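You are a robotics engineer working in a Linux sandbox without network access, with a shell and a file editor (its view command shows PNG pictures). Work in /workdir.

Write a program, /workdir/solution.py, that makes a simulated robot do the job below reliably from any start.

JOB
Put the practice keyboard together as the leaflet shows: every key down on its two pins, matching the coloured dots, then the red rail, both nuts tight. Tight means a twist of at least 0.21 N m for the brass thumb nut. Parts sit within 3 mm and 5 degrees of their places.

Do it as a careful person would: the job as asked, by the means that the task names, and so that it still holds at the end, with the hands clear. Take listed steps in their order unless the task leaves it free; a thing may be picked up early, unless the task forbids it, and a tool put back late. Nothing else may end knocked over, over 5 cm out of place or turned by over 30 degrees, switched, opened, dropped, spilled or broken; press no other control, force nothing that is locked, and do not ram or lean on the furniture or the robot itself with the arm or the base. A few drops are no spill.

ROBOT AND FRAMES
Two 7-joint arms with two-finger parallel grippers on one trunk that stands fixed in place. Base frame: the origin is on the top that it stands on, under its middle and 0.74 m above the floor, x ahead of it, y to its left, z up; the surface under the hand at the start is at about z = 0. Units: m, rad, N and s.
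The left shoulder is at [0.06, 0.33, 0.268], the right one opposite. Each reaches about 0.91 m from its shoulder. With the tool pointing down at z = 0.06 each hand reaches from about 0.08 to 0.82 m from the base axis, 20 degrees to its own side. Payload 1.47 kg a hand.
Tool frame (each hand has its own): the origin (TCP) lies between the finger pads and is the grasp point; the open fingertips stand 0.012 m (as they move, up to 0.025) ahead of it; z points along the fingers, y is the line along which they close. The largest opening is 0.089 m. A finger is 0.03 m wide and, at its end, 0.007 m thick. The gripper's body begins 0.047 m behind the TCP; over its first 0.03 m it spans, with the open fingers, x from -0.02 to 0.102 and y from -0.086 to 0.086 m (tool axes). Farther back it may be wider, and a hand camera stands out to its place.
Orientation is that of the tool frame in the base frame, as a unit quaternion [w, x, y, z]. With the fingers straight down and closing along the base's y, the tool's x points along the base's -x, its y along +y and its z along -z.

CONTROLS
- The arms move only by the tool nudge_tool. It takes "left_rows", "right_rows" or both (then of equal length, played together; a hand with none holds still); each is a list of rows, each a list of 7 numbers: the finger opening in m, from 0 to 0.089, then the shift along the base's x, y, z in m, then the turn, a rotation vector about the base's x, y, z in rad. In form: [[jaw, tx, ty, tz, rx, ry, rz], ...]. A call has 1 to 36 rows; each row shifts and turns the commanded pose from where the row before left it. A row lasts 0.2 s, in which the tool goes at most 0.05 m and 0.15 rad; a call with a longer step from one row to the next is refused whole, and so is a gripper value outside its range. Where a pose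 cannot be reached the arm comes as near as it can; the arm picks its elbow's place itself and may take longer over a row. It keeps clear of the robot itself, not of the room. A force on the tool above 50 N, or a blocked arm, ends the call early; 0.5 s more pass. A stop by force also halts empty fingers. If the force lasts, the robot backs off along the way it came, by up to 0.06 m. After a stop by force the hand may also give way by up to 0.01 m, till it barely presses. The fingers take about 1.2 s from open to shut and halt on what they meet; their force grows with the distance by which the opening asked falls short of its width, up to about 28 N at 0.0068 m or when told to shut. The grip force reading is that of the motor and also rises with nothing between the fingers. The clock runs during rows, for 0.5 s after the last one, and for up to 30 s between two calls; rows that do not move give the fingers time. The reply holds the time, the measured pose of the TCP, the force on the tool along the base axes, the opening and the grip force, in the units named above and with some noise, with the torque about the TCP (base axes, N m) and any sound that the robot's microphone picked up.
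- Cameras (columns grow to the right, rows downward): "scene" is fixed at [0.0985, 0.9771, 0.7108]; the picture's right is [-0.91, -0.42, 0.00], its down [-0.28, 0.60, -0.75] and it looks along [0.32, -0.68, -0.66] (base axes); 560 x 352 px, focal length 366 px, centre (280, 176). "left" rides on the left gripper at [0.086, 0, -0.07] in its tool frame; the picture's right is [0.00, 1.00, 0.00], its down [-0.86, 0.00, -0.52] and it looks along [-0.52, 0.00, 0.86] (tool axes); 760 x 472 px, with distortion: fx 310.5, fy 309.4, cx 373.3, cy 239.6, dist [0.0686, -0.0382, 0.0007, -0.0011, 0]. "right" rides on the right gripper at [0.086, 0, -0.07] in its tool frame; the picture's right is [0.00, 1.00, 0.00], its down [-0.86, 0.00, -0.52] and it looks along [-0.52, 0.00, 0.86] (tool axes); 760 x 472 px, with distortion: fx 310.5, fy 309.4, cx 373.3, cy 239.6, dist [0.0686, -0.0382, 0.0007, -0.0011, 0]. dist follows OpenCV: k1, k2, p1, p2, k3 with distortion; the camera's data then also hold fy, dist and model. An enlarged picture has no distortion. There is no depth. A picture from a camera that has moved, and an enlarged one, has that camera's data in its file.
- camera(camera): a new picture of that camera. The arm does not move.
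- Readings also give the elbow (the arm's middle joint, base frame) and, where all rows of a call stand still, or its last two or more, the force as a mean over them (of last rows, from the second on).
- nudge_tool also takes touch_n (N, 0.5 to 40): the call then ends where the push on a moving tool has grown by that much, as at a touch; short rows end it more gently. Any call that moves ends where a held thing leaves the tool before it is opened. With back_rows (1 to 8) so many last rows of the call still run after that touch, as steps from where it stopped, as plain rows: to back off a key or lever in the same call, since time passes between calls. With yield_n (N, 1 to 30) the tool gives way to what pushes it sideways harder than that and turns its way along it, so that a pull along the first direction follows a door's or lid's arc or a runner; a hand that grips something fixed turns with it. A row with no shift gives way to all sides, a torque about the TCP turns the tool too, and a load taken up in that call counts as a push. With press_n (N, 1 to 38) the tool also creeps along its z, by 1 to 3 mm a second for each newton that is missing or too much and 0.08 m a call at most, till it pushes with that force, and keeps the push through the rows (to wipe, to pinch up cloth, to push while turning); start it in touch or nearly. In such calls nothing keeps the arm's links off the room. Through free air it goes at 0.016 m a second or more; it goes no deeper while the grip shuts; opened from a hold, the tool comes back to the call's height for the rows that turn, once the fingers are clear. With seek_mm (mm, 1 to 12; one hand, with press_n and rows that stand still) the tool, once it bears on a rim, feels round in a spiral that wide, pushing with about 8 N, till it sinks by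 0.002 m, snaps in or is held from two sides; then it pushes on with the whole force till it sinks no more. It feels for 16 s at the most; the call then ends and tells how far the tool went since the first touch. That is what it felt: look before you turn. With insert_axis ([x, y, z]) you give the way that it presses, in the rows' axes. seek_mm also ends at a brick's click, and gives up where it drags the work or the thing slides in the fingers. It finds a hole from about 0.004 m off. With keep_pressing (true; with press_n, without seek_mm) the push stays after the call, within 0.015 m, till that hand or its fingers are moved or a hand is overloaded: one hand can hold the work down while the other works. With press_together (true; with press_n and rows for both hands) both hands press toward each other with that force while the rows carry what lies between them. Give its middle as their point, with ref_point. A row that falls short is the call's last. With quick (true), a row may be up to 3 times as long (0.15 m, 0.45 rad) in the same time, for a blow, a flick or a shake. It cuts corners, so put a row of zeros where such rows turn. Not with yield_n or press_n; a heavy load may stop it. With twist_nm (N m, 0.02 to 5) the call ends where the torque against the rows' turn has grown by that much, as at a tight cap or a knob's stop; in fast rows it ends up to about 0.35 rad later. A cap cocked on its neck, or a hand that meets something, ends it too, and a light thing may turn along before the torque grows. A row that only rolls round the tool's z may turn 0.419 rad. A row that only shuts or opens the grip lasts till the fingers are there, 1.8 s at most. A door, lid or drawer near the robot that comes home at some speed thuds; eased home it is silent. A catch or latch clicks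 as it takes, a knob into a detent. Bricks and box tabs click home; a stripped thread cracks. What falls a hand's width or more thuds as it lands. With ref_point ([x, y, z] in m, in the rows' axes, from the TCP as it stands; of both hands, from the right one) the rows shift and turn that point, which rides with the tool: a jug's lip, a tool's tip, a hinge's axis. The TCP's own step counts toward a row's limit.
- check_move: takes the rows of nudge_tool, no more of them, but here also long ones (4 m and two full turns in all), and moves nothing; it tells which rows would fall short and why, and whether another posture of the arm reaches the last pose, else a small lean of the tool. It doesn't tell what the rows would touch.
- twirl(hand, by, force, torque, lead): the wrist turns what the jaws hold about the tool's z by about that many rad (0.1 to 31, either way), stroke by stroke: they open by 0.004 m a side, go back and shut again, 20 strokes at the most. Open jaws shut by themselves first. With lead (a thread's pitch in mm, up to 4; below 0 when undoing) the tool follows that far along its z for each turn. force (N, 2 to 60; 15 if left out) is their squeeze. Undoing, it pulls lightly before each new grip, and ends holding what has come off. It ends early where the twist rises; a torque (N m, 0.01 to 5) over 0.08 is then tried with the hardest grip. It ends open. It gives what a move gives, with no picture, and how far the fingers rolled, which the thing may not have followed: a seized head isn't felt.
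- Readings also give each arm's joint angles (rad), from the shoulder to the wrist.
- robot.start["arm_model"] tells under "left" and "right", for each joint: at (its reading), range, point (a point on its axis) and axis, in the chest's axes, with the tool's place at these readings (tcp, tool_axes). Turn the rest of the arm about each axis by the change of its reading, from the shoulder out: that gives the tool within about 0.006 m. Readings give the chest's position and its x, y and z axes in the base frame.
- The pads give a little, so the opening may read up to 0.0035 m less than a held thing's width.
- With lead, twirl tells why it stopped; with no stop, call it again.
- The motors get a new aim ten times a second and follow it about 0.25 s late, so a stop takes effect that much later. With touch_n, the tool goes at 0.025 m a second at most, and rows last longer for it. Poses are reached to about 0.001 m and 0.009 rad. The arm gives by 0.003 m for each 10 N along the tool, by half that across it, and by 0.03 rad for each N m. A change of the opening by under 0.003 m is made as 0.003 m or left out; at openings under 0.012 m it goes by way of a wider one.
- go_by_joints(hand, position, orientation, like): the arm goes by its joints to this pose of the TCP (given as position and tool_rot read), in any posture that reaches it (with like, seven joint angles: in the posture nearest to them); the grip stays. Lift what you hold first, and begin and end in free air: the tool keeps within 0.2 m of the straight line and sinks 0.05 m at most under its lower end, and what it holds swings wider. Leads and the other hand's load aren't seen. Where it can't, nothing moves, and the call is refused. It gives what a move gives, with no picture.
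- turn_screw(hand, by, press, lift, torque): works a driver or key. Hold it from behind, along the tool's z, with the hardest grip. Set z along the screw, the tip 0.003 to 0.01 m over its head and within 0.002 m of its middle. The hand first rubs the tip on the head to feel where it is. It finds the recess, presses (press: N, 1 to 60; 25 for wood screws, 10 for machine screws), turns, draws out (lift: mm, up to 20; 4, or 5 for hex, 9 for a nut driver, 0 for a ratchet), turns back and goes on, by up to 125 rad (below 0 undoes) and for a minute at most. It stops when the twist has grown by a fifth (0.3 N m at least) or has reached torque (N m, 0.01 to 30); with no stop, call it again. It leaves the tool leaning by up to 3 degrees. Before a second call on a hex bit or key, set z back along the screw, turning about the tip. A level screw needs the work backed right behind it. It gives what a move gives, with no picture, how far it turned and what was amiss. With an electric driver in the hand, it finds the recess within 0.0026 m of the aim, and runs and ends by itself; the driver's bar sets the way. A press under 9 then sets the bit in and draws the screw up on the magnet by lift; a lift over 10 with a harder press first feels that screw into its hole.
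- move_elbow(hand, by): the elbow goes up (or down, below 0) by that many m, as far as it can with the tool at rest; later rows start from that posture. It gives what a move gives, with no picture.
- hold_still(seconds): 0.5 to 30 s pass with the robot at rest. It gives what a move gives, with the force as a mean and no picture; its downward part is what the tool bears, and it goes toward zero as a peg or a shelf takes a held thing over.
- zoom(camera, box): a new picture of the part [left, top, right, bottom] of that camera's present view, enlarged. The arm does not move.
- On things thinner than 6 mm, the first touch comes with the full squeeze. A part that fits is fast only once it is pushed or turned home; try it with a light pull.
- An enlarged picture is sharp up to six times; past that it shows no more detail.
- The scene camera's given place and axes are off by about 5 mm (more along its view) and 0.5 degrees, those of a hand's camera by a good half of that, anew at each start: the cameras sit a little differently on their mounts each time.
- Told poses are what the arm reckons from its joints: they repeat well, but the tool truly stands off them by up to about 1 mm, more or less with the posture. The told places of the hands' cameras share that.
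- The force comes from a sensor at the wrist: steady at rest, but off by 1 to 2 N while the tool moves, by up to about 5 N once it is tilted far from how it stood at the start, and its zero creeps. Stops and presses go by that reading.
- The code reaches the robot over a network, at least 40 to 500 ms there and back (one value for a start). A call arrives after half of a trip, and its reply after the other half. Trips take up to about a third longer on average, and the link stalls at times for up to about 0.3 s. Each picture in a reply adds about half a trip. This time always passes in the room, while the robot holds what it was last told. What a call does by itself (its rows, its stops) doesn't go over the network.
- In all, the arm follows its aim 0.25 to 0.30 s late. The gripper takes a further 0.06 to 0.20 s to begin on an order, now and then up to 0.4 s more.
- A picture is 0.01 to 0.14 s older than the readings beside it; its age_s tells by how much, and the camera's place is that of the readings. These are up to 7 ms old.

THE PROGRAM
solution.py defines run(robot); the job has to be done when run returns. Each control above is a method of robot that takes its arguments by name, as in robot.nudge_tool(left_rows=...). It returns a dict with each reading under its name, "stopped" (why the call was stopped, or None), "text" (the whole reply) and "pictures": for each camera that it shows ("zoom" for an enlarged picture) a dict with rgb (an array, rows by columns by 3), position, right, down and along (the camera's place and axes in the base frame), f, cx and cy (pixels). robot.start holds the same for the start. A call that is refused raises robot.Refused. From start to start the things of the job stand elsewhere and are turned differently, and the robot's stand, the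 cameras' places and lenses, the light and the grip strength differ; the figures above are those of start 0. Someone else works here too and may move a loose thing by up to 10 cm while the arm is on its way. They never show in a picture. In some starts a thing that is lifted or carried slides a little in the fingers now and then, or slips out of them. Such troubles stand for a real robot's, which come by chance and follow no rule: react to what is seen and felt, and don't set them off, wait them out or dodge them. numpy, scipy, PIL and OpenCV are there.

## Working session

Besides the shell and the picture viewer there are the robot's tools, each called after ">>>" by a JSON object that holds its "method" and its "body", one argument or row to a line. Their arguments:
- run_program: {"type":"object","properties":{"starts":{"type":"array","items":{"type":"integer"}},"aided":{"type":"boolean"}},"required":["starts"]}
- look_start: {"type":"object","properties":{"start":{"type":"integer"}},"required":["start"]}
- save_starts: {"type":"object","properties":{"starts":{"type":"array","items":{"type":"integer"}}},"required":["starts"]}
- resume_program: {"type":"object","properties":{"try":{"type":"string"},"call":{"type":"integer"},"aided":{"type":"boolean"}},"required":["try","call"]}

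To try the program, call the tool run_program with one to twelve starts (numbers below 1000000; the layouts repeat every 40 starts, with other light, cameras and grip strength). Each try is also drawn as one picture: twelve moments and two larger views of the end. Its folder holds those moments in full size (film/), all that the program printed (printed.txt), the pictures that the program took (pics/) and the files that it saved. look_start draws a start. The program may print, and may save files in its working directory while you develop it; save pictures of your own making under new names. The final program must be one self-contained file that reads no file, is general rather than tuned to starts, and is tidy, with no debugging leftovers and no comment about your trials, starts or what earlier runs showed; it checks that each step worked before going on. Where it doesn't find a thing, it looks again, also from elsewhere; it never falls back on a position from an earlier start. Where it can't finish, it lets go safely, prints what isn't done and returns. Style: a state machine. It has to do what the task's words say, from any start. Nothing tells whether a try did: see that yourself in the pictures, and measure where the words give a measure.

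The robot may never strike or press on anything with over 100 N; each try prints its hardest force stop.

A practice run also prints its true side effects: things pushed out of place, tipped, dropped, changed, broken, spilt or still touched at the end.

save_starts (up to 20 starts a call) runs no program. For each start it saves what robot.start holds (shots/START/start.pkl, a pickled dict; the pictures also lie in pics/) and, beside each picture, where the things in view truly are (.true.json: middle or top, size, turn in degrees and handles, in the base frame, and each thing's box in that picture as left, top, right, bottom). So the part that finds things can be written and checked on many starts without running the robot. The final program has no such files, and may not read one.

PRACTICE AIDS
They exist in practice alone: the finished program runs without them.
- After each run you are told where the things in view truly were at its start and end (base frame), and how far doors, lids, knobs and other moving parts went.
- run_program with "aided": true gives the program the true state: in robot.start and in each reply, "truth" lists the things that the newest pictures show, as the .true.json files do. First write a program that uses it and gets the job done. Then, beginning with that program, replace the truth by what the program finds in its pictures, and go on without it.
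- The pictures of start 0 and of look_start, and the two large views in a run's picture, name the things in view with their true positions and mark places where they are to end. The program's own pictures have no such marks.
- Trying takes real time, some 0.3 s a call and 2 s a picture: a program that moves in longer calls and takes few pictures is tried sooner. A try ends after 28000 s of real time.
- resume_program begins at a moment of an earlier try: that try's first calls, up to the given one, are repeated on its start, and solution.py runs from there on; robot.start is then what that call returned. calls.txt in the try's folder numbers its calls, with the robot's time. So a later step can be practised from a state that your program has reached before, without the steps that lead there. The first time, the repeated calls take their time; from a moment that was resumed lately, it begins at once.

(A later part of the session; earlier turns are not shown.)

```bash
cd /workdir; sed -n 1,360p src/f_machine.py
```

```text
class Assembly:
    """The state machine. Each state is the method of its name and returns the next state."""

    def __init__(self, robot):
        self.robot = robot
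        self.arms = [Arm(robot, "left"), Arm(robot, "right")]
        self.steps = leaflet()
        self.frame = None       # the frame's pose
        self.loose = []         # sightings of the parts that are not fitted yet
        self.leads = []         # places where a missing part may lie
        self.unfound = Counter()    # the parts that the last survey did not see
        self.viewed = np.zeros(TABLE_CELLS.shape[:2], bool)
        self.bare = np.zeros(TABLE_CELLS.shape[:2], bool)       # where the table's top has been seen
        self.field = None       # the table's cells among which the parts lay at first
        self.foreign = None     # those where other things stand, or the table has ended
        self.arm, self.step, self.plan = self.arms[0], self.steps[0], None
        self.held = None        # the part's pose in the hand, while one is held
        self.screw = None       # the hand's place on a nut that sits on its stud and is not tight yet
        self.placed = False     # whether the step's part has been let go in its seat and awaits its check
        self.failed = []        # hand poses at which a grasp came to nothing
        self.visits = Counter()

    def run(self):
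        state = State.ORIENT
        while state is not State.FINISH and self.visits[state] < MOST_VISITS * (4 if state is State.CHOOSE else 1):
            self.visits[state] += 1
            try:
                state = getattr(self, state.name.lower())()
            except (Halted, self.robot.Refused):
                state = State.RECOVER
        self.finish()

    # ------------------------------------------------------------ what is where

    def needed(self):
        return Counter(step.kind for step in self.steps if not step.fitted)

    def missing(self):
        return self.needed() - Counter(seen.kind for seen in self.loose)

    def screens(self):
        """What stands in the frame and may hide other things."""
        return [(SHAPES[step.kind], self.frame @ step.seat) for step in self.steps if step.fitted]

    def things(self, but=None):
        """The frame and all parts whose places are known, as (shape, pose)."""
        loose = [(SHAPES[seen.kind], seen.pose) for seen in self.loose if seen is not but]
        return [(SHAPES["frame"], self.frame), *self.screens(), *loose]

    def scenery(self):
        """These things, the table and what else stands there, as rows of a point and a material."""
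        other = self.foreign | self.by_robot(0.065)
        columns = (TABLE_CELLS[other][:, None] + grid(0, 0, np.arange(0, CLUTTER_HEIGHT, 0.01))).reshape(-1, 3)
        pieces = [(TABLE_CELLS[~other], MATERIAL_NAMES.index("table")), (columns, MATERIAL_NAMES.index("any"))]
        pieces += [(apply(where, shape.skin[:, :3]), shape.skin[:, 6]) for shape, where in self.things()]
        return np.vstack([np.c_[points, np.broadcast_to(material, len(points))] for points, material in pieces])

    def obstacles(self, but=None):
        """Points on top of these things."""
        return np.vstack([apply(self.frame, PIN_TIPS), *(shape.roof(where) for shape, where in self.things(but))])

    def in_frame(self, points, margin=0.0):
        return (np.abs(apply(inverse(self.frame), points)[..., :2]) - margin < (0.15, 0.113)).all(-1)

    def by_robot(self, radius):
        """The table's cells round the arms' bases and the trunk."""
        return np.linalg.norm(TABLE_CELLS[..., None, :2] - self.arm.posts, axis=-1).min(-1) < radius

    def clutter(self):
        """The cells under whatever else stands on the table."""
        return self.foreign & self.viewed

    def map_table(self):
        """Notes the parts' field, and where no view has shown the table over a broad patch though no part lies there."""
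        points = self.obstacles()
        self.field = within(TABLE_CELLS[..., :2], (0, points[:, 1].min() - 0.02), (FAR_LIMIT, points[:, 1].max() + 0.02))
        unseen = ~self.bare & (ndimage.distance_transform_edt(~on_cells(points)) * CELL > 0.02)
        unseen = ndimage.binary_closing(unseen, np.ones((5, 5)))
        broad = ndimage.binary_propagation(ndimage.binary_opening(unseen, np.ones((8, 8))), mask=unseen)
        self.foreign = (broad | ndimage.binary_closing(broad, np.ones((13, 13)))) & ~self.by_robot(0.18)

    def take_stock(self, view, kinds, centre=None, radius=0.5):
        """Notes the parts of these kinds that a picture shows on the table, and returns them."""
        bare, shown = view.shows_table(TABLE_CELLS)
        self.viewed |= shown
        self.bare |= bare
        eye, nearer = view.camera[:3, 3], 1 - FELT_Z * MM / view.camera[2, 3]
        found = [seen for kind in kinds for seen in detect(view, kind, centre, radius)
                 if believable(seen) and min(arm.polar(seen.pose)[0] for arm in self.arms) < 0.8
                 and not (self.screens() and self.in_frame(eye + nearer * (seen.pose[:3, 3] - eye)))]
        for seen in found:
            def same(other):
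                near = apart(other.pose, seen.pose) < 0.018
                return other.kind == seen.kind and (near or seen.kind not in ("black", "nut"))
            if all(other.merit < seen.merit for other in self.loose if same(other)):
                self.loose = [other for other in self.loose if not same(other)] + [seen]
        return found

    def find_missing(self, views, cells, kinds):
        """The best account that a part of one of these kinds gives of what some pictures show over some cells."""
        scenery = self.scenery()
        remainders = [Remainder(view, scenery) for view in views]
        cells = cells & ~self.by_robot(0.07) & ~ndimage.binary_dilation(self.foreign, iterations=3)
        points = (TABLE_CELLS[cells][:, None] + grid(0, 0, np.arange(0.008, 0.11, 0.008))).reshape(-1, 3)
        found = [find_anyhow(remainders, kind, points[(points[:, 2] < 0.035) | self.in_frame(points, 0.1 * (kind != "nut"))])
                 for kind in kinds]
        for seen in found:
            seen.count *= (cells & on_cells(seen.middle[None])).any()
        return max(found, key=lambda seen: seen.count * max(seen.colour, 0))

    def lose(self, part):
        self.loose = [seen for seen in self.loose if seen is not part]
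        self.leads.append(part.middle)

    def holds_part(self):
        return self.arm.jaw == 0 and self.arm.opening > 0.005

    def see_held(self, view):
        """Measures the part in the fingers; tells whether it was seen there."""
        kind, pads = self.plan.part.kind, backed(self.plan.grasp.hand, -0.02)
        slides = [pads @ pose((x * MM, 0, z * MM), 0, pitch) @ inverse(pads)
                  for x, z, pitch in grid((-14, -7, 0, 7, 14), (-4, 0), (-0.15, 0, 0.15))]
        seen = search(view, kind, view.hand @ self.held, slides, RAIL_IN_HAND if kind == "rail" else IN_HAND)
        found = seen.share > 0.5 and seen.ends > 0.4
        if found:
            self.held = inverse(view.hand) @ seen.pose
        return found

    def see_frame(self, view, screens=()):
        """Measures the frame again; tells whether it was seen at or near its last place."""
        screens = [*self.screens(), *screens]
        seen = search(view, "dots", self.frame, ROUND_ABOUT, STANDING, screens, 0.7)
        found = seen.share > 0.6 and seen.count > 60
        if found:
            self.frame = refit(view, "frame", seen.pose, STANDING, 1.5 * MM, screens).pose
        return found

    def find_frame(self):
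        """Looks for the frame from higher up, in case it has been moved."""
        place = apply(self.frame, (DOTS_X * MM, 0.12 * np.cos(2.0 * sum(self.visits.values())), 0))
        self.arm.travel(self.arm.lookout(place, heading(self.arm.aim), 0.06, 0.45), self.load())
        for seen in detect(self.arm.look(), "dots", self.frame[:2, 3], 0.3)[:1]:
            if believable(seen):
                self.frame = flat(seen.pose)

    def load(self):
        return () if self.held is None else apply(self.held, SHAPES[self.plan.part.kind].corners)

    # ------------------------------------------------------------ planning

    def ways(self, part, arm):
        """Grasps of a part, each with the seat that it serves, if any, and what speaks against it."""
        kind, seat = part.kind, self.step.seat
        places = () if part.astray else fitting_places(kind)
        for along in places:
            against = abs(along - places[0])
            if kind == "nut":
                for yaw in np.arange(16) * np.pi / 8:
                    yield side_grasp(kind, 0, 0, yaw), seat @ pose(yaw=arm.side * np.pi / 2 - heading(self.frame) - yaw), 0
            elif kind == "rail":
                for turn in (0, np.pi):
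                    yield side_grasp(kind, along), seat @ pose(yaw=turn), against
                    yield side_grasp(kind, -along, 0, np.pi), seat @ pose(yaw=turn), against
            else:
                yield side_grasp(kind, along), seat, against
        if kind == "nut":
            yield from ((grasp, None, 1 + against) for grasp, against in turning_grasps(part.pose))
            return
        for quarter in (0, 1, -1, 2):
            if (part.pose @ pose(roll=quarter * np.pi / 2))[2, 2] < 0.55:
                continue
            for along, yaw, pitch in itertools.product(moving_places(kind), (0, np.pi), (0, 0.25, -0.25, 0.5, -0.5)):
                against = 1 + 3 * abs(along) + abs(pitch) + 0.5 * abs(quarter)
                yield side_grasp(kind, along, quarter, yaw, pitch), None, against
        if part.middle[2] < 0.03 and not self.in_frame(part.middle):
            others = np.vstack([self.obstacles(part), TABLE_CELLS[self.foreign | self.by_robot(POST_RADIUS)]])
            yield from ((push, None, 3 + against) for push, against in pushes(part, others))

    def plans(self, part, arm):
        """The ways to take a part that are in an arm's reach, with their costs."""
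        points = np.vstack([self.obstacles(part), TABLE_CELLS[::2, ::2].reshape(-1, 3) - (0, 0, 0.003)])
        points, clutter = (points[np.linalg.norm(points[:, :2] - part.middle[:2], axis=1) < 0.26]
                           for points in (points, TABLE_CELLS[self.clutter()] + (0, 0, CLUTTER_HEIGHT)))
        margins = (0.009, 0.006, 0.003) if part.astray else (0.006, 0.002) if part.kind == "nut" else (0.0035, 0.002)
        stances = [(margin, 0, 100 * (margins[0] - margin)) for margin in margins]
        stances += [(0.003, roll, stances[-1][2] + 2 * abs(roll)) for roll in (0.1, -0.1, 0.2, -0.2) if part.kind != "nut"]
        for grasp, seat, cost in self.ways(part, arm):
            hand = part.pose @ grasp.hand
            reach = onward = np.linalg.norm(apply(hand, WRIST)[:2] - arm.shoulder)
            if seat is None:
                cost += 0.5 * arm.strain(hand)
            else:
                pick, place = arm.polar(hand), arm.polar(self.frame @ seat @ grasp.hand)
                onward = place[0]
                cost += 0.02 * abs(pick[2] - place[2]) + 0.02 * abs(place[2] - np.pi)
                if arm.too_far(self.frame @ seat @ grasp.hand):
                    continue
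            if reach < NEAREST or hand[2, 2] < 0.6 or arm.too_far(hand) or arm.too_far(backed(hand, HOVER)):
                continue
            cost += max(reach, onward) + 2 * max(0.26 - reach, 0) + 2 * (1 - hand[2, 2]) + 100 * arm.intrusion(hand)
            for margin, roll, against in stances if grasp.width else [(0, 0, 0)]:
                plan = Plan(cost + against, part, arm, grasp, grasp.width + 2 * margin, seat, roll)
                way = [plan.hand] if grasp.width else line(hand, pose(grasp.stroke) @ hand, 0.02) + [hand]
                room = min(gripper_clearance(there, plan.opening, points) for there in way)
                plan.cost += 20 * max(0.006 - room, 0) + 1000 * min(max(0.0015 - room, 0), 0.006)
                plan.cost += 150 * min(max(-gripper_clearance(plan.hand, plan.opening, clutter), 0), 0.02)
                plan.cost += 2 * sum(alike(other, plan.hand) for other in self.failed)
                yield plan
                if room > 0.003:
                    break

    def best_plan(self, parts, arms):
        """The cheapest plan that an arm can carry out; that arm is given the room for it."""
        plans = [plan for part in parts for arm in arms for plan in self.plans(part, arm)]
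        for plan in sorted(plans, key=lambda plan: plan.cost)[:40]:
            self.use(plan.arm)
            from_posts = np.linalg.norm(plan.arm.posts - plan.hand[:2, 3], axis=1).min()
            easy = from_posts > 0.27 and plan.arm.polar(plan.hand)[0] < 0.6 and plan.hand[2, 2] > 0.99
            if easy or plan.arm.can_reach(plan.hand):
                return plan
        return None

    def free_spot(self, hand):
        """A pose on the table for the held part, with room round it and in easy reach of the hand that holds it so."""
        free = self.field & self.bare & ~on_cells(self.obstacles()) & ~self.by_robot(POST_RADIUS)
        room = ndimage.distance_transform_edt(np.pad(free, 1))[1:-1, 1:-1] * CELL
        room = np.minimum(room, ndimage.distance_transform_edt(~self.clutter()) * CELL / 3)
        fitter = min(self.arms, key=lambda other: other.polar(self.frame @ self.step.seat)[0])
        places, spots = TABLE_CELLS[::2, ::2].reshape(-1, 3), []
        gripper = apply(hand, MM * np.array(grid((-112, -70), (-25, 25), 63) + grid((-15, 15), (-30, 30), -25)))
        outline = np.vstack([SHAPES[self.plan.part.kind].corners, gripper[gripper[:, 2] < 0.09]])
        for yaw in heading(self.frame) + np.arange(12) * np.pi / 6:
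            turned = pose(yaw=yaw)
            under = (places[:, None] + apply(turned, outline) - TABLE_CELLS[0, 0]) / CELL
            least = ndimage.map_coordinates(room, [under[..., 0], under[..., 1]], order=0).min(1)
            cost = 30 * np.maximum(0.03 - least, 0) + 0.03 * abs(wrap(yaw - heading(self.frame)))
            cost += 0.3 * np.linalg.norm(places[:, :2] - self.frame[:2, 3], axis=1) + self.arm.strain(turned @ hand, places)
            for user, wrist in ((self.arm, apply(turned @ hand, WRIST)), (fitter, np.zeros(3))):
                reach = np.linalg.norm((places + wrist)[:, :2] - user.shoulder, axis=1)
                from_posts = np.linalg.norm((places + wrist)[:, None, :2] - user.posts, axis=-1).min(1)
                cost += 20 * np.maximum(np.abs(reach - 0.44) - 0.19, 0) + 20 * np.maximum(0.21 - from_posts, 0)
            spots.append((cost.min(), pose(places[cost.argmin()], yaw)))
        spots = [spot for _, spot in sorted(spots, key=lambda entry: entry[0])]
        untried = [spot for spot in spots if not any(alike(other, spot @ hand) for other in self.failed)]
        return next((spot for spot in untried[:6] if self.arm.can_reach(spot @ hand)), (untried + spots)[0])

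    def release_pose(self):
        """The held part's pose in the frame as it is let go."""
        if self.step.kind == "nut":
            return raised(self.plan.seat, 0.004)
        return self.plan.seat if self.step.kind == "rail" else key_release(self.step, self.held)

    # ------------------------------------------------------------ small actions

    def park(self, arm):
        parked = pose((0.25, 0.62 * arm.side, HIGH), 1.3 * arm.side)
        if np.linalg.norm(arm.aim[:3, 3] - parked[:3, 3]) > 0.02:
            arm.rise_to(HIGH - 0.1)
            arm.unwind()
            arm.rise_to(HIGH)
            arm.travel(parked)

    def use(self, arm):
        """Makes room for one arm by parking the other at its own side."""
        for self.arm in self.arms:
            if self.arm is not arm:
                self.park(self.arm)
        self.arm = arm

    def let_go(self):
        self.held = None
        self.arm.grip(self.arm.opening + 0.006)

    def adopt(self, plan):
        """Returns the state that begins to carry out a plan."""
        self.plan = plan
        return State.GRASP if plan.grasp.width else State.PUSH

    def lift(self):
        """Takes the held part straight up, till all of it is clear of the things on the table."""
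        lowest = apply(self.arm.aim, self.load())[:, 2].min()
        self.arm.rise_to(max(CARRY_HEIGHT, self.arm.aim[2, 3] + 0.11 - lowest))

    def panorama(self):
        """Yields pictures of the whole table, each time from slightly different places."""
        aside = 0.03 * np.sin(2.0 * (self.visits[State.ORIENT] + self.visits[State.SURVEY] - 1))
        for arm in self.arms:
            arm.jaw = OPEN
            arm.rise_to(HIGH)
        for arm in sorted(self.arms, key=lambda arm: arm is not self.arm):
            self.use(arm)
            arm.unwind()
            for x, y, yaw in LOOKOUTS:
                arm.follow(arm.route(camera_over((x + abs(aside), (y + aside) * arm.side, 0.46), yaw * arm.side, 0.3)))
                yield arm.look()

    def circle(self, place, back, height):
        """Pictures of a place from four sides."""
        self.use(min(self.arms, key=lambda arm: abs(np.linalg.norm(place[:2] - arm.shoulder) - 0.42)))
        arm, views = self.arm, []
        arm.jaw = OPEN
        arm.unwind()
        turns = 0.7 + 0.25 * np.sin(2.0 * self.visits[State.HUNT]) + np.arange(4) * 1.45
        for turn in turns[::-1] if arm.polar(arm.aim)[2] > np.pi else turns:
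            arm.follow(arm.route(arm.lookout(place, arm.polar(pose(place))[1] + turn * arm.side, back, height)))
            views.append(arm.look())
        return views

    def examine(self, views, place):
        """Settles what lies round a place, from several pictures of it."""
        near = [seen for seen in self.loose if np.linalg.norm((seen.middle - place)[:2]) < 0.2]
        self.loose = [seen for seen in self.loose if seen not in near]
        self.loose += filter(None, (confirm_upright(views, seen) for seen in near))
        cells = np.linalg.norm((TABLE_CELLS - place)[..., :2], axis=-1) < 0.22
        while self.missing():
            seen = self.find_missing(views, cells, self.missing())
            if seen.colour < BORNE_OUT * (1 + (seen.kind == "nut")) or seen.count < 0.07 * len(SHAPES[seen.kind].skin):
                break
            self.loose.append(confirm_upright(views, seen) or seen)

    # ------------------------------------------------------------ states

    def orient(self):
        """Looks for the frame, by its row of coloured dots."""
        for view in self.panorama():
            for seen in filter(believable, detect(view, "dots")):
                self.frame = flat(seen.pose)
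                return State.CALIBRATE
        return State.ORIENT

    def calibrate(self):
        """Finds how each camera sits on its hand, from the frame seen under several turns."""
        for arm in self.arms:
            if arm.calibrated:
                continue
            self.use(arm)
            arm.unwind()
            views, frames = [], {}
            for x, y, z, yaw, tilt in STUDY:
                arm.follow(arm.route(pose(self.frame[:3, 3]) @ camera_over((x, y * arm.side, z), yaw * arm.side, tilt)))
                views.append(view := arm.look())
                dots = detect(view, "dots", self.frame[:2, 3], 0.2)
                guess = next((seen.pose for seen in dots if seen.colour > 0.6), self.frame)
                seen = search(view, "frame", flat(guess), ROUND_ABOUT, UNCALIBRATED, enough=0.72)
                if seen.share > 0.6:
                    self.frame = frames[view] = refit(view, "frame", seen.pose, UNCALIBRATED).pose
            if len(frames) < 3:
                return State.ORIENT
            mount_error, frame, share = find_mount_error(views, frames)
            if share < 0.6:
                return State.ORIENT
            arm.mount_error, arm.calibrated, self.frame = mount_error, True, frame
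        return State.SURVEY

    def survey(self):
        """Looks over the whole table for the loose parts."""
        self.loose, views = [], []
        for view in self.panorama():
            views.append(view)
            self.take_stock(view, self.needed())
```

```bash
cd /workdir; sed -n 360,700p src/f_machine.py
```

```text
            self.take_stock(view, self.needed())
        found, self.loose = sorted(self.loose, key=lambda seen: -seen.share * seen.colour), []
        for seen in found:
            if self.missing()[seen.kind]:
                self.loose.append(seen)
        if self.field is None:
            self.map_table()
        self.unfound = self.missing()
        traces = [self.find_missing(views, self.viewed, [kind]) for kind in self.unfound]
        self.leads = [trace.middle for trace in traces if trace.count > 0]
        return State.CHOOSE

    def choose(self):
        """Takes the leaflet's next step, and settles the part and the arm for it. Fallen parts are seen to first."""
        step = next((step for step in self.steps if not step.fitted), None)
        if step is None:
            return State.FINISH
        if step is not self.step:
            self.step, self.visits, self.failed = step, Counter(), []
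        self.arm.rise_to(CARRY_HEIGHT)
        self.unfound &= self.missing()
        if self.missing() and self.leads:
            return State.HUNT
        self.leads = []
        if self.missing() - self.unfound:
            return State.SURVEY
        astray = sorted((seen for seen in self.loose if seen.astray), key=lambda seen: -seen.middle[2])
        for parts in [*([seen] for seen in astray), [seen for seen in self.loose if seen.kind == step.kind]]:
            plan = self.best_plan(parts, self.arms)
            if plan is not None:
                first = self.adopt(plan)
                return first if plan.part.astray else State.LOCATE
        return State.SURVEY

    def hunt(self):
        """Looks round a place where a missing part may lie, any way up and on top of anything.

        A fallen part that is found off the pictures' middle, or is small, gets a second and closer look.
        """
        place = self.leads.pop()
        views = self.circle(place, 0.13, 0.35)
        self.examine(views, place)
        for seen in self.loose:
            off = np.linalg.norm((seen.middle - place)[:2])
            if seen.astray and off < 0.3 and (off > 0.07 or seen.kind == "nut"):
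                closer = self.circle(seen.middle, *((0.11, 0.24) if seen.kind == "nut" else (0.13, 0.33)))
                self.examine(views + closer, seen.middle)
                break
        return State.CHOOSE

    def locate(self):
        """Looks at the chosen part and its neighbours from close by, and from elsewhere if it is not there."""
        arm, expected = self.arm, self.plan.part
        arm.jaw = OPEN
        arm.unwind()
        self.loose.remove(expected)
        yaw = heading(self.plan.hand) + 0.6 * np.sin(2.0 * self.visits[State.HUNT])
        for turn, back, height in ((0, 0.06, 0.26), (0.8, 0.1, 0.45)):
            arm.follow(arm.route(arm.lookout(expected.pose[:3, 3], yaw + turn, back, height)))
            view = arm.look()
            found = self.take_stock(view, [expected.kind], expected.pose[:2, 3], 0.28)
            if self.missing()[expected.kind]:
                found += filter(None, [confirm_upright([view], expected)])
            near = [seen for seen in found if apart(seen.pose, expected.pose) < 0.02]
            if near or not self.missing()[expected.kind]:
                break
        if not near:
            self.leads.append(expected.middle)
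            return State.CHOOSE
        part = near[0]
        self.loose = [seen for seen in self.loose if seen.kind != part.kind or apart(seen.pose, part.pose) > 0.018]
        for other in self.loose:
            if apart(other.pose, part.pose) < 0.25 and not other.astray:
                seen = refit(view, other.kind, flat(other.pose), reach=7 * MM)
                if seen.share > 0.6 and seen.count > 40:
                    other.pose = seen.pose
        self.loose.append(part)
        plan = self.best_plan([part], [arm])
        return State.CHOOSE if plan is None else self.adopt(plan)

    def push(self):
        """Pushes a part that the fingers cannot get round out into the open, where it is looked for afresh."""
        arm, plan = self.arm, self.plan
        arm.unwind()
        self.failed.append(plan.hand)
        if self.close_on_part():
            arm.feel(pose(plan.grasp.stroke) @ arm.aim)
            plan.part.pose = pose(plan.grasp.stroke) @ plan.part.pose
        self.lose(plan.part)
        arm.withdraw()
        return State.CHOOSE

    def grasp(self):
        """Grips the part. One that is missed more than once is looked for afresh."""
        arm, plan = self.arm, self.plan
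        arm.unwind()
        self.failed.append(plan.hand)
        holding = self.close_on_part() and arm.opening > 0.008
        as_planned = abs(arm.opening - plan.grasp.width) < 0.004
        if not holding or not (as_planned or plan.part.astray):
            arm.grip(max(arm.opening + 0.004 * (arm.jaw == 0), plan.opening))
            arm.withdraw()
            if plan.part.astray or len(self.failed) > 1:
                self.lose(plan.part)
            return State.CHOOSE
        self.failed.pop()
        self.loose.remove(plan.part)
        self.held = inverse(plan.grasp.hand)
        if plan.seat is not None:
            return State.CARRY
        return State.HANDOVER if plan.grasp.quarter and as_planned else State.SHIFT

    def close_on_part(self):
        """Goes down to the part, checks its place once more if it is to be fitted, and shuts the fingers."""
        arm, plan = self.arm, self.plan
        hover = backed(plan.hand, HOVER)
        arm.jaw = plan.opening
        arm.travel(raised(hover, max(CARRY_HEIGHT - hover[2, 3], 0.04)))
        if arm.feel(hover) > 0.002:
            return False
        if plan.seat is not None:
            seen = refit(arm.look(), plan.part.kind, flat(plan.part.pose), reach=3 * MM)
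            if seen.share < 0.5 or seen.colour < 0.2 or seen.ends < 0.4 or apart(seen.pose, plan.part.pose) > 0.004:
                return False
            plan.part.pose = flat(seen.pose)
        if arm.feel(plan.hand) > (0.004 if plan.part.astray else 0.002):
            return False
        arm.grip(0)
        return True

    def handover(self):
        """Rights a toppled part by a quarter turn: it is held out aslant, and the other hand takes it by its next face."""
        giver, plan, given = self.arm, self.plan, self.plan.grasp
        taker = next(arm for arm in self.arms if arm is not giver)
        way = -np.copysign(1, given.along)
        quarter = given.quarter - np.sign(given.quarter)
        taken = side_grasp(plan.part.kind, given.along + 0.11 * way, quarter, np.pi * (way > 0))
        between = pose(roll=-(given.quarter + taken.quarter) * np.pi / 4) @ pose((-(given.along + taken.along) / 2, 0, 0))
        where = max((pose(MEETING, yaw) @ between for yaw in (0, np.pi)),
                    key=lambda option: (option @ given.hand)[1, 2] * giver.side)
        self.lift()
        giver.travel(where @ given.hand, self.load())
        taker.jaw = taken.width + 0.035
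        taker.travel(backed(where @ taken.hand, 0.09))
        if taker.feel(where @ taken.hand) < 0.004:
            taker.grip(0)
        passed = taker.jaw == 0 and abs(taker.opening - taken.width) < 0.005
        if passed:
            self.arm, self.held, plan.arm, plan.grasp = taker, inverse(taken.hand), taker, taken
        free = giver if passed else taker
        free.grip(free.opening + 0.025)
        free.withdraw(0.09)
        self.use(self.arm)
        return State.HANDOVER if passed and taken.quarter else State.SHIFT

    def shift(self):
        """Sets the part down at a free spot. Unless it is then sure to stand upright, it is looked for afresh."""
        arm, kind, grasp = self.arm, self.plan.part.kind, self.plan.grasp
        lying = raised(grasp.lying, -apply(grasp.lying, SHAPES[kind].skin[:, :3])[:, 2].min())
        self.lift()
        spot = self.free_spot(lying @ grasp.hand)
        self.failed.append(spot @ lying @ grasp.hand)
        arm.travel(raised(spot @ lying @ grasp.hand, 0.12), self.load())
        self.failed.pop()
        sure = lying[2, 2] > 0.99 and abs(arm.opening - grasp.width) < 0.004
        sure = sure and not (kind == "nut" and self.plan.part.astray) and self.see_held(arm.look())
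        arm.feel(raised(spot @ lying, -0.001) @ inverse(self.held))
        self.let_go()
        self.loose.append(Sighting(kind, spot))
        if not sure:
            self.lose(self.loose[-1])
        arm.withdraw()
        return State.CHOOSE

    def carry(self):
        """Brings the part over the frame and measures both in one picture."""
        arm, kind, again = self.arm, self.step.kind, self.visits[State.CARRY] - 1
        hand = self.plan.seat @ self.plan.grasp.hand
        over = self.frame @ camera_over((-0.04, 0.6 * hand[1, 3] + 0.03 * np.sin(2.0 * again), 0.27), heading(hand), 0.4)
        self.lift()
        arm.travel(over, self.load())
        if arm.wound_up(2.1):
            arm.unwind(self.load())
            arm.travel(over, self.load())
        view = arm.look()
        if not self.holds_part() or not self.see_held(view):
            return State.RECOVER
        if not self.see_frame(view, [(SHAPES[kind], view.hand @ self.held)]) and again % 3 < 2:
            self.find_frame()
            return State.CARRY
        return State.LOWER

    def lower(self):
        """Lowers the part on its pins or studs, feeling round over their tips where the fit is close."""
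        arm, kind, again = self.arm, self.step.kind, self.visits[State.LOWER] - 1
        goal = self.release_pose()
        tips = (STUD_TIP_Z if kind in ("rail", "nut") else PIN_TIP_Z) * MM - goal[2, 3]
        snags, radius, lean, ends = [(tips - 0.004, tips + 0.002)], again % 5 * 0.45 * MM, 0, [(0, 0, 0)]
        if kind == "rail":
            snags, radius = [(tips - 0.007, tips + 0.005)], 0.7 * MM + radius / 2
            lean, ends = -0.03 * np.sign(self.plan.grasp.along), grid((-STUD_Y * MM, STUD_Y * MM), 0, 0)
        elif kind == "nut":
            radius = 0
        else:
            snags, ends = snags + [(0, 0.007)], grid((-0.105, 0), 0, 0)
        top = snags[0][1]
        arm.move(self.frame @ raised(goal, top + 0.004) @ pose(pitch=lean) @ inverse(self.held))
        if not self.see_held(arm.look()):
            return State.RECOVER
        goal = self.release_pose()
        way = [self.frame @ part @ inverse(self.held) for part in descent(goal, top, snags, radius, lean)]
        if kind != "nut":
            arm.follow(way, touch_n=TOUCH + 2 * (radius > 0))
        else:
            arm.feel(way[-1], 0.001, 9)
            arm.stir(way[-1])
        view = arm.look()
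        if not self.holds_part():
            return State.RECOVER
        seen = self.see_held(view)
        self.short = short = (apply(inverse(self.frame) @ view.hand @ self.held, ends) - apply(goal, ends))[:, 2].max()
        if not seen or short > (0.005 if kind == "rail" else 0.003 if kind != "nut" else 0.004):
            arm.move(raised(arm.aim, top + 0.01), 0.01)
            return State.SHIFT if again % 5 == 4 else State.CARRY
        if kind == "nut":
            self.screw = pose((arm.hand @ self.held)[:3, 3] + (0, 0, self.plan.grasp.hand[2, 3]))
            return State.TIGHTEN
        return State.RELEASE

    def tighten(self):
        """Screws the nut down stroke by stroke, till two strokes in a row end at the twist asked for."""
        arm, lowest = self.arm, self.step.seat[2, 3] + self.plan.grasp.hand[2, 3]
        bearing = arm.polar(self.screw)[1] + 0.15 * arm.side
        yaws = np.linspace(*sorted((bearing, 1.75 * arm.side), reverse=True), 20)
        if self.held is None:
            arm.jaw = self.plan.opening
            arm.travel(raised(self.screw @ pose(yaw=yaws[0]), 0.04))
            arm.feel(self.screw @ pose(yaw=yaws[0]))
        stops = 0
        for stroke in range(MOST_STROKES):
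            push = arm.reading("force") * (1, 1, 0)
            if np.linalg.norm(push) > FIRM:
                self.screw = pose(GIVE * push) @ self.screw     # the hand turns beside the stud
            self.let_go()
            arm.move(self.screw @ pose(yaw=yaws[0]))
            arm.grip(0)
            if abs(arm.opening - self.plan.grasp.width) > 0.004:
                self.leads.append(self.screw[:3, 3])
                self.screw = None
                return State.RECOVER
            sunk = np.minimum(PITCH * (yaws[0] - yaws) / (2 * np.pi), max(self.screw[2, 3] - lowest, 0))
            way = [self.screw @ pose((0, 0, -z), yaw) for yaw, z in zip(yaws[1:], sunk[1:])]
            arm.follow(way, twist_nm=TIGHT if stroke < 0.75 * MOST_STROKES else JUST_TIGHT)
            self.screw = raised(self.screw, -np.interp(-heading(arm.hand), -yaws, sunk))
            stops = stops + 1 if "torque" in (arm.reply["stopped"] or "") else 0
            if stops == 2:
                return State.RELEASE
        self.let_go()
        return State.FINISH

    def release(self):
        self.placed = True
        self.let_go()
        self.arm.withdraw()
        return State.INSPECT

    def inspect(self):
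        """Looks whether the part lies in its seat. If three views do not show it there, it is fitted anew."""
        arm, step, again = self.arm, self.step, (self.visits[State.INSPECT] - 1) % 3
        y = step.seat[1, 3]
        aside = 0.4 * y if step.kind in ("rail", "nut") else y - np.copysign(0.11, y)
        yaw = heading(self.plan.seat @ self.plan.grasp.hand) + (0, 0.4, -0.4)[again]
        arm.rise_to(0.14)
        arm.travel(self.frame @ camera_over((-0.045, aside, 0.27 + 0.02 * again), yaw, 0.4))
        view = arm.look()
        framed = self.see_frame(view, [(SHAPES[step.kind], self.frame @ step.seat)])
        seat = self.frame @ step.seat
        seen = refit(view, step.kind, seat, SEATED, screens=self.screens())
        points = SHAPES[step.kind].corners
        self.off = off = apply(inverse(seat) @ seen.pose, points) - points
        down = off[:, 2].max() < (0.002 if step.kind == "nut" else 0.0045)
        step.fitted = seen.share > 0.6 and seen.colour > 0.12 and down and np.abs(off[:, :2]).max() < 0.003
        if not step.fitted and not framed:
            self.find_frame()
        if not step.fitted and (again < 2 or not framed):
            return State.INSPECT
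        self.placed = False
        if step.fitted:
            self.screw = None
            return State.CHOOSE
        self.leads.append(seat[:3, 3])
        return State.CHOOSE if self.screw is None else State.TIGHTEN

    def recover(self):
        """After a move that was stopped or a part that is not where it was: backs off and takes stock."""
        arm = self.arm
        arm.grip(arm.jaw)
        if self.held is not None and not self.holds_part():
            self.leads.append(apply(arm.hand @ self.held, SHAPES[self.plan.part.kind].middle))
            self.held = None
        if self.held is None:
            arm.grip(min(max(arm.opening + 0.004, 0.015), OPEN))
        arm.follow(line(arm.aim, raised(arm.aim, max(CARRY_HEIGHT - arm.aim[2, 3], 0.03)), 0.02))
        self.use(arm)
        arm.unwind(self.load())
        if self.held is not None:
            return State.SHIFT if self.plan.seat is None or self.visits[State.RECOVER] % 2 == 0 else State.CARRY
        if self.placed:
            return State.INSPECT
        if self.screw is not None:
            return State.TIGHTEN
        if not all(arm.calibrated for arm in self.arms):
            return State.ORIENT
        return State.SURVEY if self.field is None else State.CHOOSE

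    def finish(self):
        """Puts down what is still held, takes the hands away and tells what is not done."""
        for _ in range(4):
            try:
                if self.held is not None and self.holds_part():
                    self.shift()
                for arm in self.arms:
                    self.park(arm)
                break
            except (Halted, self.robot.Refused):
                with suppress(Halted, self.robot.Refused):
                    self.recover()
        else:
            print("A hand could not be moved clear.")
        for step in self.steps:
            if not step.fitted:
                print(f"Not done: {step.name}")


def run(robot):
    Assembly(robot).run()
```

```bash
cd /workdir; cat x_log.py; cat summ.py; cat mkresume.py; cat t14.py; ls runs | tail -20
```

```text
import time
np.set_printoptions(suppress=True,linewidth=200,precision=2)
def f6(T): v=step_between(np.eye(4),T); return "["+" ".join(f"{x*1e3:.1f}" for x in v[:3])+" | "+" ".join(f"{x*1e3:.0f}" for x in v[3:])+"]"
def rpy(T): return np.degrees(Rotation.from_matrix(T[:3,:3]).as_euler('ZYX')).round(0)
def extra(r): return [l for l in r['text'].split('\n') if not l.startswith(('left_','right_','chest','t:','truth','stops so far','stopped in','left joints','right joints'))]
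LOG=open('log.txt','w')
def log(*a): print(*a,file=LOG,flush=True)
class Counting:
    def __init__(s,r): s.r=r; s.n=0; s.p=0; s.start=r.start; s.Refused=r.Refused; s.t=0; s.truth=None; s.grip=0
    def __getattr__(s,name):
        f=getattr(s.r,name)
        def g(**k):
            s.n+=1
            try: out=f(**k)
            except s.Refused as e: log('      ! REFUSED',name,e); raise
            s.t=out.get('t',s.t); s.grip=max(s.grip,out.get('left_gripper_force',0),out.get('right_gripper_force',0))
            if name=='camera':
                s.p+=1; s.truth=out.get('truth')
                for t in s.truth or []:
                    key=(t['name'],tuple(np.round(np.array(t['centre'])*100)),round(t['tilt']/10))
                    if t['tilt']>=3 and key not in SEEN and CUR[1].held is None and 'leaflet' not in t['name']: SEEN.add(key); log('      ? tilted',s.p+2,t['name'],t['centre'],t['yaw'],t['tilt'])
            if name=='check_move' and 'every row is in reach' not in out: log('      ~ check',out['text'][:170].replace('\n',' '))
            if name=='go_by_joints': log('      ~ joints',np.round(out[k['hand']+'_joint angles'],1))
            if name not in('camera','zoom','check_move') and (extra(out) or out['stopped']): log('      !',s.n,name,(out['stopped'] or '').split('; the comm')[0][:110],[e[:200] for e in extra(out)],np.round(out[CUR[1].arm.name+'_position'],3))
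            return out
        return g
def _wrap():
    global refit,detect,search,find_mount_error,find_anyhow
    r0,d0,s0,m0,a0=refit,detect,search,find_mount_error,find_anyhow; quiet=[0]
    def say(w,kind,guess,s): log(f'    p{CUR[0].p+2} {w} {kind} {f6(inverse(guess)@s.pose)} sh {s.share:.2f} e {s.ends:.2f} n {s.count} col {s.colour:.2f}')
    def refit(view,kind,guess,*a,**k):
        s=r0(view,kind,guess,*a,**k)
        if not quiet[0] and not (SEQ and SEQ[-1] in('locate','hunt','calibrate')): say('fit',kind,guess,s)
        return s
    def search(view,kind,guess,*a,**k):
        quiet[0]+=1; s=s0(view,kind,guess,*a,**k); quiet[0]-=1; (SEQ[-1]=='calibrate' and s.share>.72) or say('search',kind,guess,s); return s
    def find_anyhow(views,kind,points):
        s=a0(views,kind,points); log(f'    p{CUR[0].p+2} anyhow {kind}',(s.middle*1e3).round(0),rpy(s.pose) if kind!='nut' else f'az {np.degrees(np.arctan2(s.pose[1,2],s.pose[0,2])):.0f} tilt {np.degrees(np.arccos(np.clip(s.pose[2,2],-1,1))):.0f}',f'{s.colour:.2f} {s.count:.0f}'); return s
    def find_mount_error(*a):
        out=m0(*a); log('    mount',out[0]*1e3,f6(out[1]),out[2],len(a[0])); return out
    def detect(view,kind,centre=None,radius=.5,*a,**k):
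        quiet[0]+=1; out=d0(view,kind,centre,radius,*a,**k); quiet[0]-=1
        if centre is not None: log(f'    p{CUR[0].p+2} detect {kind}',' ; '.join(f'{f6(s.pose)} {s.share:.2f} {s.count} {s.colour:.2f}' for s in out[:6] if s.share>.4))
        return out
    for st in State:
        def mk(f,name):
            def g(self):
                a=self.arm; SEQ.append(name)
                log(f'{name} call {self.robot.n} t {self.robot.t}',self.step.name,a.name,'elbow z',a.reading('elbow')[2],a.reading('joint angles').round(1))
                if name=='hunt':
                    import pickle; pickle.dump(dict(p=self.robot.p+3,loose=[(s.kind,s.pose,s.astray) for s in self.loose],frame=self.frame,lead=self.leads[-1],fit=[s.fitted for s in self.steps],foreign=self.foreign,mount={b.name:b.mount_error for b in self.arms}),open(f'hunt{self.robot.n}.pkl','wb'))
                if name=='choose':
                    import pickle,zlib; open(f'state{self.robot.n}.z','wb').write(zlib.compress(pickle.dumps(dict(p=self.robot.p+3,loose=[(s.kind,s.pose,s.share,s.ends,s.count,s.colour,s.astray) for s in self.loose],frame=self.frame,leads=self.leads,fit=[s.fitted for s in self.steps],foreign=self.foreign,viewed=self.viewed,bare=self.bare,field=self.field,unfound=self.unfound,arm=self.arm.name,mount={b.name:b.mount_error for b in self.arms}))))
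                n0=self.robot.n
                out=f(self); a=self.arm
                if name=='hunt':
                    H=pickle.load(open(f'hunt{n0}.pkl','rb')); H.update(q=self.robot.p+3,truth=self.robot.truth,found=[(s.kind,s.pose,s.astray) for s in self.loose]); pickle.dump(H,open(f'hunt{n0}.pkl','wb'))
                    for t in self.robot.truth or []:
                        if 'nut' in t['name'] and self.step.kind=='nut': log('      ? truth nut',t['centre'],t['yaw'],t['tilt'])
                if name=='survey': log('    '+' ; '.join(f'{s.kind} {s.pose[0,3]:.3f} {s.pose[1,3]:.3f} {np.degrees(heading(s.pose)):.0f} {s.share:.2f} {s.colour:.2f}' for s in self.loose))
                if name in('survey','hunt'): log('    missing',dict(self.missing()),'astray',[s.kind for s in self.loose if s.astray])
                if name in('choose','locate') and out in(State.LOCATE,State.GRASP,State.PUSH): p=self.plan; g=p.grasp; log(f'    plan {p.part.kind} {p.arm.name} cost {p.cost:.2f} open {p.opening:.4f} w {g.width:.4f} along {g.along:.3f} roll {p.roll} q {g.quarter} left {np.degrees(np.arccos(min(g.lying[2,2],1))) if g.width else 0:.0f} {g.stroke if not g.width else str()}',p.hand[:3,3].round(3)*1e3,rpy(p.hand),'SHIFT' if p.seat is None else '')
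                if name in('lower','grasp','carry','tighten','handover','shift'): log('    F',a.reading('force'),a.reading('ft_torque'),'w',a.opening,'held',f6(self.plan.grasp.hand@self.held) if self.held is not None else '',f'short {getattr(self,"short",0)*1e3:.1f}' if name=='lower' else '',out.name)
                if name=='tighten': log('    pushes',*PUSH); PUSH.clear()
                if name=='inspect': log('    off',np.abs(self.off[:,:2]).max(0)*1e3,(self.off[:,2].min()*1e3).round(1),(self.off[:,2].max()*1e3).round(1),out.name)
                return out
            return g
        setattr(Assembly,st.name.lower(),mk(getattr(Assembly,st.name.lower()),st.name.lower()))
_follow=Arm.follow
def follow(self,poses,**k):
    ok=_follow(self,poses,**k)
    if 'press_n' in k: log('      ~ stir',f6(inverse(poses[-1])@self.hand),self.reading('force'))
    if 'twist_nm' in k: PUSH.append(int(round(np.linalg.norm(self.reading('force')[:2]))))
    if not ok and not self.reply['stopped'] and 'press_n' not in k: log('      ~ miss',self.name,f6(inverse(poses[-1])@self.hand),self.reading('force'))
    return ok
Arm.follow=follow
PUSH=[];CUR=[];SEQ=[];SEEN=set()
_wrap()
def run(robot):
    r=Counting(robot); CUR.append(r); A=Assembly(r); CUR.append(A); t=time.time(); A.run()
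    print('fitted',sum(s.fitted for s in A.steps),{k[:4]:v for k,v in Counter(SEQ).items()},'grip',r.grip,f'real {time.time()-t:.0f} cpu {time.process_time():.0f}')
import sys,re,glob
def summ(run,most=14):
    L=open(f'runs/{run}/log.txt').read().split('\n'); st=''; out=[]; last=None
    for n,l in enumerate(L):
        if l and l[0]!=' ': st=' '.join(l.split(' elbow')[0].split()[:1]+l.split(' elbow')[0].split()[5:])
        if l.startswith('      !') and 'move_elbow' in l: continue
        if l.startswith('      !') and 'as much as was asked' in l: continue
        if l.startswith('      !') and 'tighten' in st and 'twist' in l: continue
        if l.startswith(('      !','      ?')) or ('short' in l and 'CARRY' in l) or (l.startswith('    off') and 'CHOOSE' not in l):
            t=re.sub(r'nudge_tool |hand out of reach, approached as far as the arm can: row \d+ |\(1 is at the shoulder\)|stopped in ','',l.strip())
            if 'short' in l and 'CARRY' in l: t=t[t.index('held'):]
            key=(st.split()[0],re.sub(r'[-\d. ]+','',t)[:50])
            if key!=last and key not in [o[0] for o in out[-3:]] or 'left the' in t: out.append((key,f'{n+1} {st}: {t[:190]}'))
            last=key
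    print('==',run)
    for k,o in out[:most]: print('  ',o)
for r in sys.argv[1:]:
    for d in sorted(glob.glob(f'runs/{r}*')): summ(d[5:])
"""python3 mkresume.py RUN CALL [extra.py] : solution.py that goes on from a saved state"""
import sys,pickle,zlib,base64,os,subprocess,numpy as np
run,call=sys.argv[1:3]; st=int(run.split('start')[1])%40
f=f'runs/{run}/state{call}.z'
if os.path.exists(f): H=pickle.loads(zlib.decompress(open(f,'rb').read()))
else:
    H=pickle.load(open(f'runs/{run}/hunt{call}.pkl','rb')); F=H['foreign']; field=np.zeros_like(F); field[:104,50:290]=True
    H=dict(loose=[(k,p,.9,.9,100,.9,a) for k,p,a in H['loose']],frame=H['frame'],leads=[H['lead']],fit=H['fit'],foreign=F,viewed=np.ones_like(F),bare=~F,field=field,unfound={},arm='right',mount=H['mount'])
s0=pickle.load(open(f'shots/{st}/start.pkl','rb')); H['model']={k:s0[k] for k in('arm_model','chest position')}
blob=base64.b64encode(zlib.compress(pickle.dumps(H))).decode()
open('x_tmp.py','w').write(open('x_log.py').read()+(open(sys.argv[3]).read() if len(sys.argv)>3 else '')+f'''
import pickle,zlib,base64
def run(robot):
    H=pickle.loads(zlib.decompress(base64.b64decode("{blob}")))
    r=Counting(robot); r.start=dict(robot.hold_still(seconds=.5),**H['model']); CUR.append(r); A=Assembly(r); CUR.append(A); t=time.time()
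    A.frame,A.leads,A.foreign,A.viewed,A.bare,A.field,A.unfound=H['frame'],H['leads'],H['foreign'],H['viewed'],H['bare'],H['field'],Counter(H['unfound'])
    A.loose=[Sighting(*x) for x in H['loose']]
    for s,f in zip(A.steps,H['fit']): s.fitted=f
    for a in A.arms:
        a.mount_error,a.calibrated=H['mount'][a.name],True
        if a.name==H['arm']: A.arm=a
    first=[1]; o=A.orient
    A.orient=lambda: State.CHOOSE if first and first.pop() else o()
    A.run()
    print('fitted',sum(s.fitted for s in A.steps),{{k[:4]:v for k,v in Counter(SEQ).items()}},f'real {{time.time()-t:.0f}} cpu {{time.process_time():.0f}}')
''')
subprocess.run(['python3','dev.py','x_tmp.py'])
from t12 import *
import os
def mounts(run):
    L=open(f'runs/{run}/log.txt').read().split('\n')
    m=[np.array(re.search(r'\[(.*?)\]',l).group(1).split(),float)*1e-3 for l in L if 'mount' in l]; return {'right':m[0],'left':m[1]} if int(run[:3])<29 else {'right':m[1],'left':m[0]}
def V(f,mount): return view(f,mount=mount[f.split('_')[-1][:-4]])
def load(run,call):
    st=int(run.split('start')[1])%40; H=pickle.load(open(f'runs/{run}/hunt{call}.pkl','rb')); P=pics(run)
    A=S.Assembly(Fake(pickle.load(open(f'shots/{st}/start.pkl','rb'))))
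    A.frame=H["frame"]; A.foreign=S.ndimage.binary_fill_holes(H["foreign"])&~A.by_robot(.18) if H["foreign"].shape==A.bare.shape else None; A.loose=[S.Sighting(k,p,astray=a) for k,p,a in H['loose']]
    for s,f in zip(A.steps,H['fit']): s.fitted=f
    return A,[V(f,H['mount']) for f in P[H['p']:H.get('q',H['p']+4)]],H
def state(run,call):
    import zlib
    st=int(run.split('start')[1])%40; H=pickle.loads(zlib.decompress(open(f'runs/{run}/state{call}.z','rb').read()))
    A=S.Assembly(Fake(pickle.load(open(f'shots/{st}/start.pkl','rb'))))
    A.frame,A.leads,A.foreign,A.viewed,A.bare,A.field=H['frame'],H['leads'],H['foreign'],H['viewed'],H['bare'],H['field']
    A.loose=[S.Sighting(*x) for x in H['loose']]
    for s,f in zip(A.steps,H['fit']): s.fitted=f
    A.step=next((s for s in A.steps if not s.fitted),A.steps[-1]); A.arm=A.arms[H['arm']=='right']
    for a in A.arms: a.mount_error=H['mount'][a.name]
    return A,H
034_start53
034_start54
034_start55
034_start56
034_start58
034_start60
034_start61
035_start54
036_start40
036_start47
036_start55
036_start56
036_start62
036_start63
036_start64
036_start65
036_start67
036_start68
036_start70
036_start71
```

```bash
cd /workdir; grep -v '~ check' runs/036_start40/log.txt | grep -n -i -m3 refused; grep -v '~ check' runs/036_start40/log.txt | sed -n '/REFUSED/q;p' | tail -60 | cut -c1-260
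```

```text
171:      ! REFUSED go_by_joints it found no way there; nothing moved
173:      ! REFUSED go_by_joints it found no way there; nothing moved
175:      ! REFUSED go_by_joints it found no way there; nothing moved
    p51 search dots [-0.1 0.4 0.3 | 0 0 4] sh 0.89 e 0.81 n 122 col 0.94
    p51 fit frame [0.0 -0.7 0.0 | 0 0 -5] sh 0.86 e 0.83 n 245 col 0.94
    p51 fit F [0.4 0.1 0.0 | 0 -2 1] sh 0.98 e 1.00 n 114 col 0.81
    off [0.44 0.17] -0.3 0.3 CHOOSE
choose call 144 t 273.9 white key F right elbow z 0.527 [ 0.3  0.3  0.3  1.8  0.2  1.4 -2.5]
    plan G left cost 0.61 open 0.0192 w 0.0122 along 0.038 roll 0 q 0 left 0  [437. 247.  37.] [ 0. -0. -0.] 
locate call 147 t 287.1 white key G left elbow z 0.496 [ 0.3 -0.8 -0.8  2.  -0.6  1.7 -2.2]
    p52 detect G [398.7 247.2 -0.4 | 0 -0 1] 1.00 148 0.97
    plan G left cost 0.61 open 0.0192 w 0.0122 along 0.038 roll 0 q 0 left 0  [437. 247.  37.] [ 0. -0.  0.] 
grasp call 149 t 290.1 white key G left elbow z 0.5601 [ 1.4 -0.2 -1.1  2.3 -0.1  1.2 -2.8]
    p53 fit G [-0.2 -0.1 -0.0 | -0 0 -0] sh 0.97 e 0.75 n 90 col 0.68
    F [-0.1  0.5  0.4] [-0.08 -0.13  0.  ] w 0.012 held [0.0 0.0 0.0 | 0 0 0]  CARRY
carry call 154 t 305.6 white key G left elbow z 0.5519 [ 0.9  0.1 -0.7  2.6  0.2  0.5 -3.1]
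    p54 search G [-0.6 0.8 -0.3 | -0 6 2] sh 0.90 e 1.00 n 70 col 0.61
    p54 search dots [0.0 0.8 -1.0 | 0 -1 4] sh 0.86 e 0.69 n 94 col 0.01
    p54 fit frame [-0.5 -0.1 -0.6 | 0 -0 -1] sh 0.76 e 0.64 n 199 col 0.00
    F [ 0.1 -0.3 -0.5] [ 0.04 -0.05 -0.03] w 0.012 held [-0.6 0.8 -0.3 | -0 6 2]  LOWER
lower call 157 t 309.1 white key G left elbow z 0.54 [ 1.   0.3 -0.5  1.9  0.3  1.4 -2.9]
    p55 search G [0.4 0.4 0.1 | -0 -5 -4] sh 0.97 e 1.00 n 73 col 0.68
    p56 search G [-0.0 0.3 0.1 | -0 -0 -0] sh 1.00 e 1.00 n 69 col 0.68
    F [ 0.   0.3 -0.3] [-0.03 -0.03  0.01] w 0.012 held [-0.2 1.5 -0.1 | -0 -0 -3] short 0.2 RELEASE
release call 161 t 314.3 white key G left elbow z 0.539 [ 1.1  0.3 -0.5  2.2  0.2  0.6 -2.8]
inspect call 163 t 317.8 white key G left elbow z 0.5499 [ 1.1  0.2 -0.6  2.2  0.1  0.7 -2.7]
    p57 search dots [0.3 0.4 -0.0 | 0 -0 1] sh 0.90 e 0.85 n 113 col 0.94
    p57 fit frame [-0.1 -0.0 -0.1 | -0 0 0] sh 0.75 e 0.76 n 211 col 0.94
    p57 fit G [0.5 -0.3 0.7 | 0 -9 1] sh 0.99 e 1.00 n 117 col 0.81
    off [0.56 0.44] -0.6 1.8 CHOOSE
choose call 166 t 320.7 white key G left elbow z 0.554 [ 0.9  0.1 -0.6  2.1  0.2  1.4 -3. ]
    plan A right cost 0.61 open 0.0192 w 0.0122 along 0.038 roll 0 q 0 left 0  [ 433. -167.   37.] [-1.  0.  0.] 
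locate call 169 t 328.6 white key A right elbow z 0.55 [-0.4 -0.5 -0.4  2.  -0.2  1.5 -2.6]
    p58 detect A [394.6 -166.0 0.1 | 0 -0 -25] 1.00 148 0.97
    plan A right cost 0.61 open 0.0192 w 0.0122 along 0.038 roll 0 q 0 left 0  [ 433. -167.   37.] [-1. -0.  0.] 
grasp call 171 t 332.2 white key A right elbow z 0.562 [ 0.2 -0.   0.1  2.2  0.1  1.2 -2.8]
    p59 fit A [-0.2 -0.3 0.0 | -0 -0 -1] sh 0.97 e 0.75 n 90 col 0.68
    F [ 0.  -0.1  0.4] [0.  0.1 0. ] w 0.012 held [0.0 0.0 0.0 | 0 0 0]  CARRY
carry call 176 t 345.4 white key A right elbow z 0.548 [ 0.3  0.2  0.2  2.5 -0.1  0.5 -2.7]
    p60 search A [0.9 0.5 0.5 | -0 3 -5] sh 0.91 e 1.00 n 70 col 0.63
    p60 search dots [0.4 -0.4 1.0 | 0 1 -2] sh 0.86 e 0.77 n 95 col 0.01
    p60 fit frame [0.2 -0.1 0.6 | -0 0 -0] sh 0.76 e 0.69 n 180 col 0.01
    F [ 0.7  0.3 -0.6] [-0.04  0.06  0.01] w 0.012 held [0.9 0.5 0.5 | -0 3 -5]  LOWER
lower call 179 t 349.2 white key A right elbow z 0.496 [ 0.5  0.5  0.3  1.5  0.1  1.4 -2.3]
    p61 search A [-0.3 0.2 0.5 | 0 -5 2] sh 0.96 e 1.00 n 71 col 0.68
    p62 search A [-0.2 0.2 0.2 | 0 4 0] sh 0.95 e 1.00 n 74 col 0.68
    F [ 0.2  0.  -0.6] [0.   0.01 0.  ] w 0.012 held [0.4 0.9 1.2 | -0 3 -2] short 0.5 RELEASE
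release call 183 t 354.6 white key A right elbow z 0.5078 [ 0.6  0.5  0.2  1.9 -0.2  0.8 -2.2]
inspect call 185 t 357.9 white key A right elbow z 0.5202 [ 0.5  0.4  0.3  1.9 -0.2  0.9 -2.2]
    p63 search dots [-0.2 -0.2 0.1 | -0 0 0] sh 0.88 e 0.83 n 110 col 0.94
    p63 fit frame [-0.2 0.4 -0.1 | -0 -0 3] sh 0.70 e 0.70 n 200 col 0.94
    p63 fit A [1.0 -0.2 0.3 | -0 -2 1] sh 0.99 e 1.00 n 119 col 0.81
    off [1.02 0.34] 0.0 0.6 CHOOSE
choose call 188 t 360.8 white key A right elbow z 0.4309 [ 0.6  0.8  0.4  1.   0.1  1.5 -2.2]
    plan B left cost 0.65 open 0.0192 w 0.0122 along 0.038 roll 0 q 0 left 0  [341. 522.  37.] [-24.   0.   0.] 
locate call 191 t 370.4 white key B left elbow z 0.5119 [ 0.2 -0.7 -0.8  2.  -0.5  1.7 -2.3]
    p64 detect B [307.4 539.1 -0.3 | -0 -1 -428] 1.00 145 0.97
    plan B left cost 0.65 open 0.0192 w 0.0122 along 0.038 roll 0 q 0 left 0  [342. 523.  37.] [-25.  -0.  -0.] 
grasp call 193 t 377.8 white key B left elbow z 0.562 [-1.  -0.3  0.4  2.5 -0.2  1.1  2.2]
      ~ joints [ 0.4 -0.6 -0.1  2.2 -0.1  1.6  1.9]
    p65 fit B [-0.6 0.2 -0.1 | -0 1 -1] sh 1.00 e 1.00 n 90 col 0.68
    F [-0.5  0.   0.5] [-0.04 -0.13  0.  ] w 0.012 held [0.0 0.0 0.0 | 0 0 0]  CARRY
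carry call 201 t 398.1 white key B left elbow z 0.561 [-0.  -0.  -0.6  2.7  0.   0.4  2.1]
```

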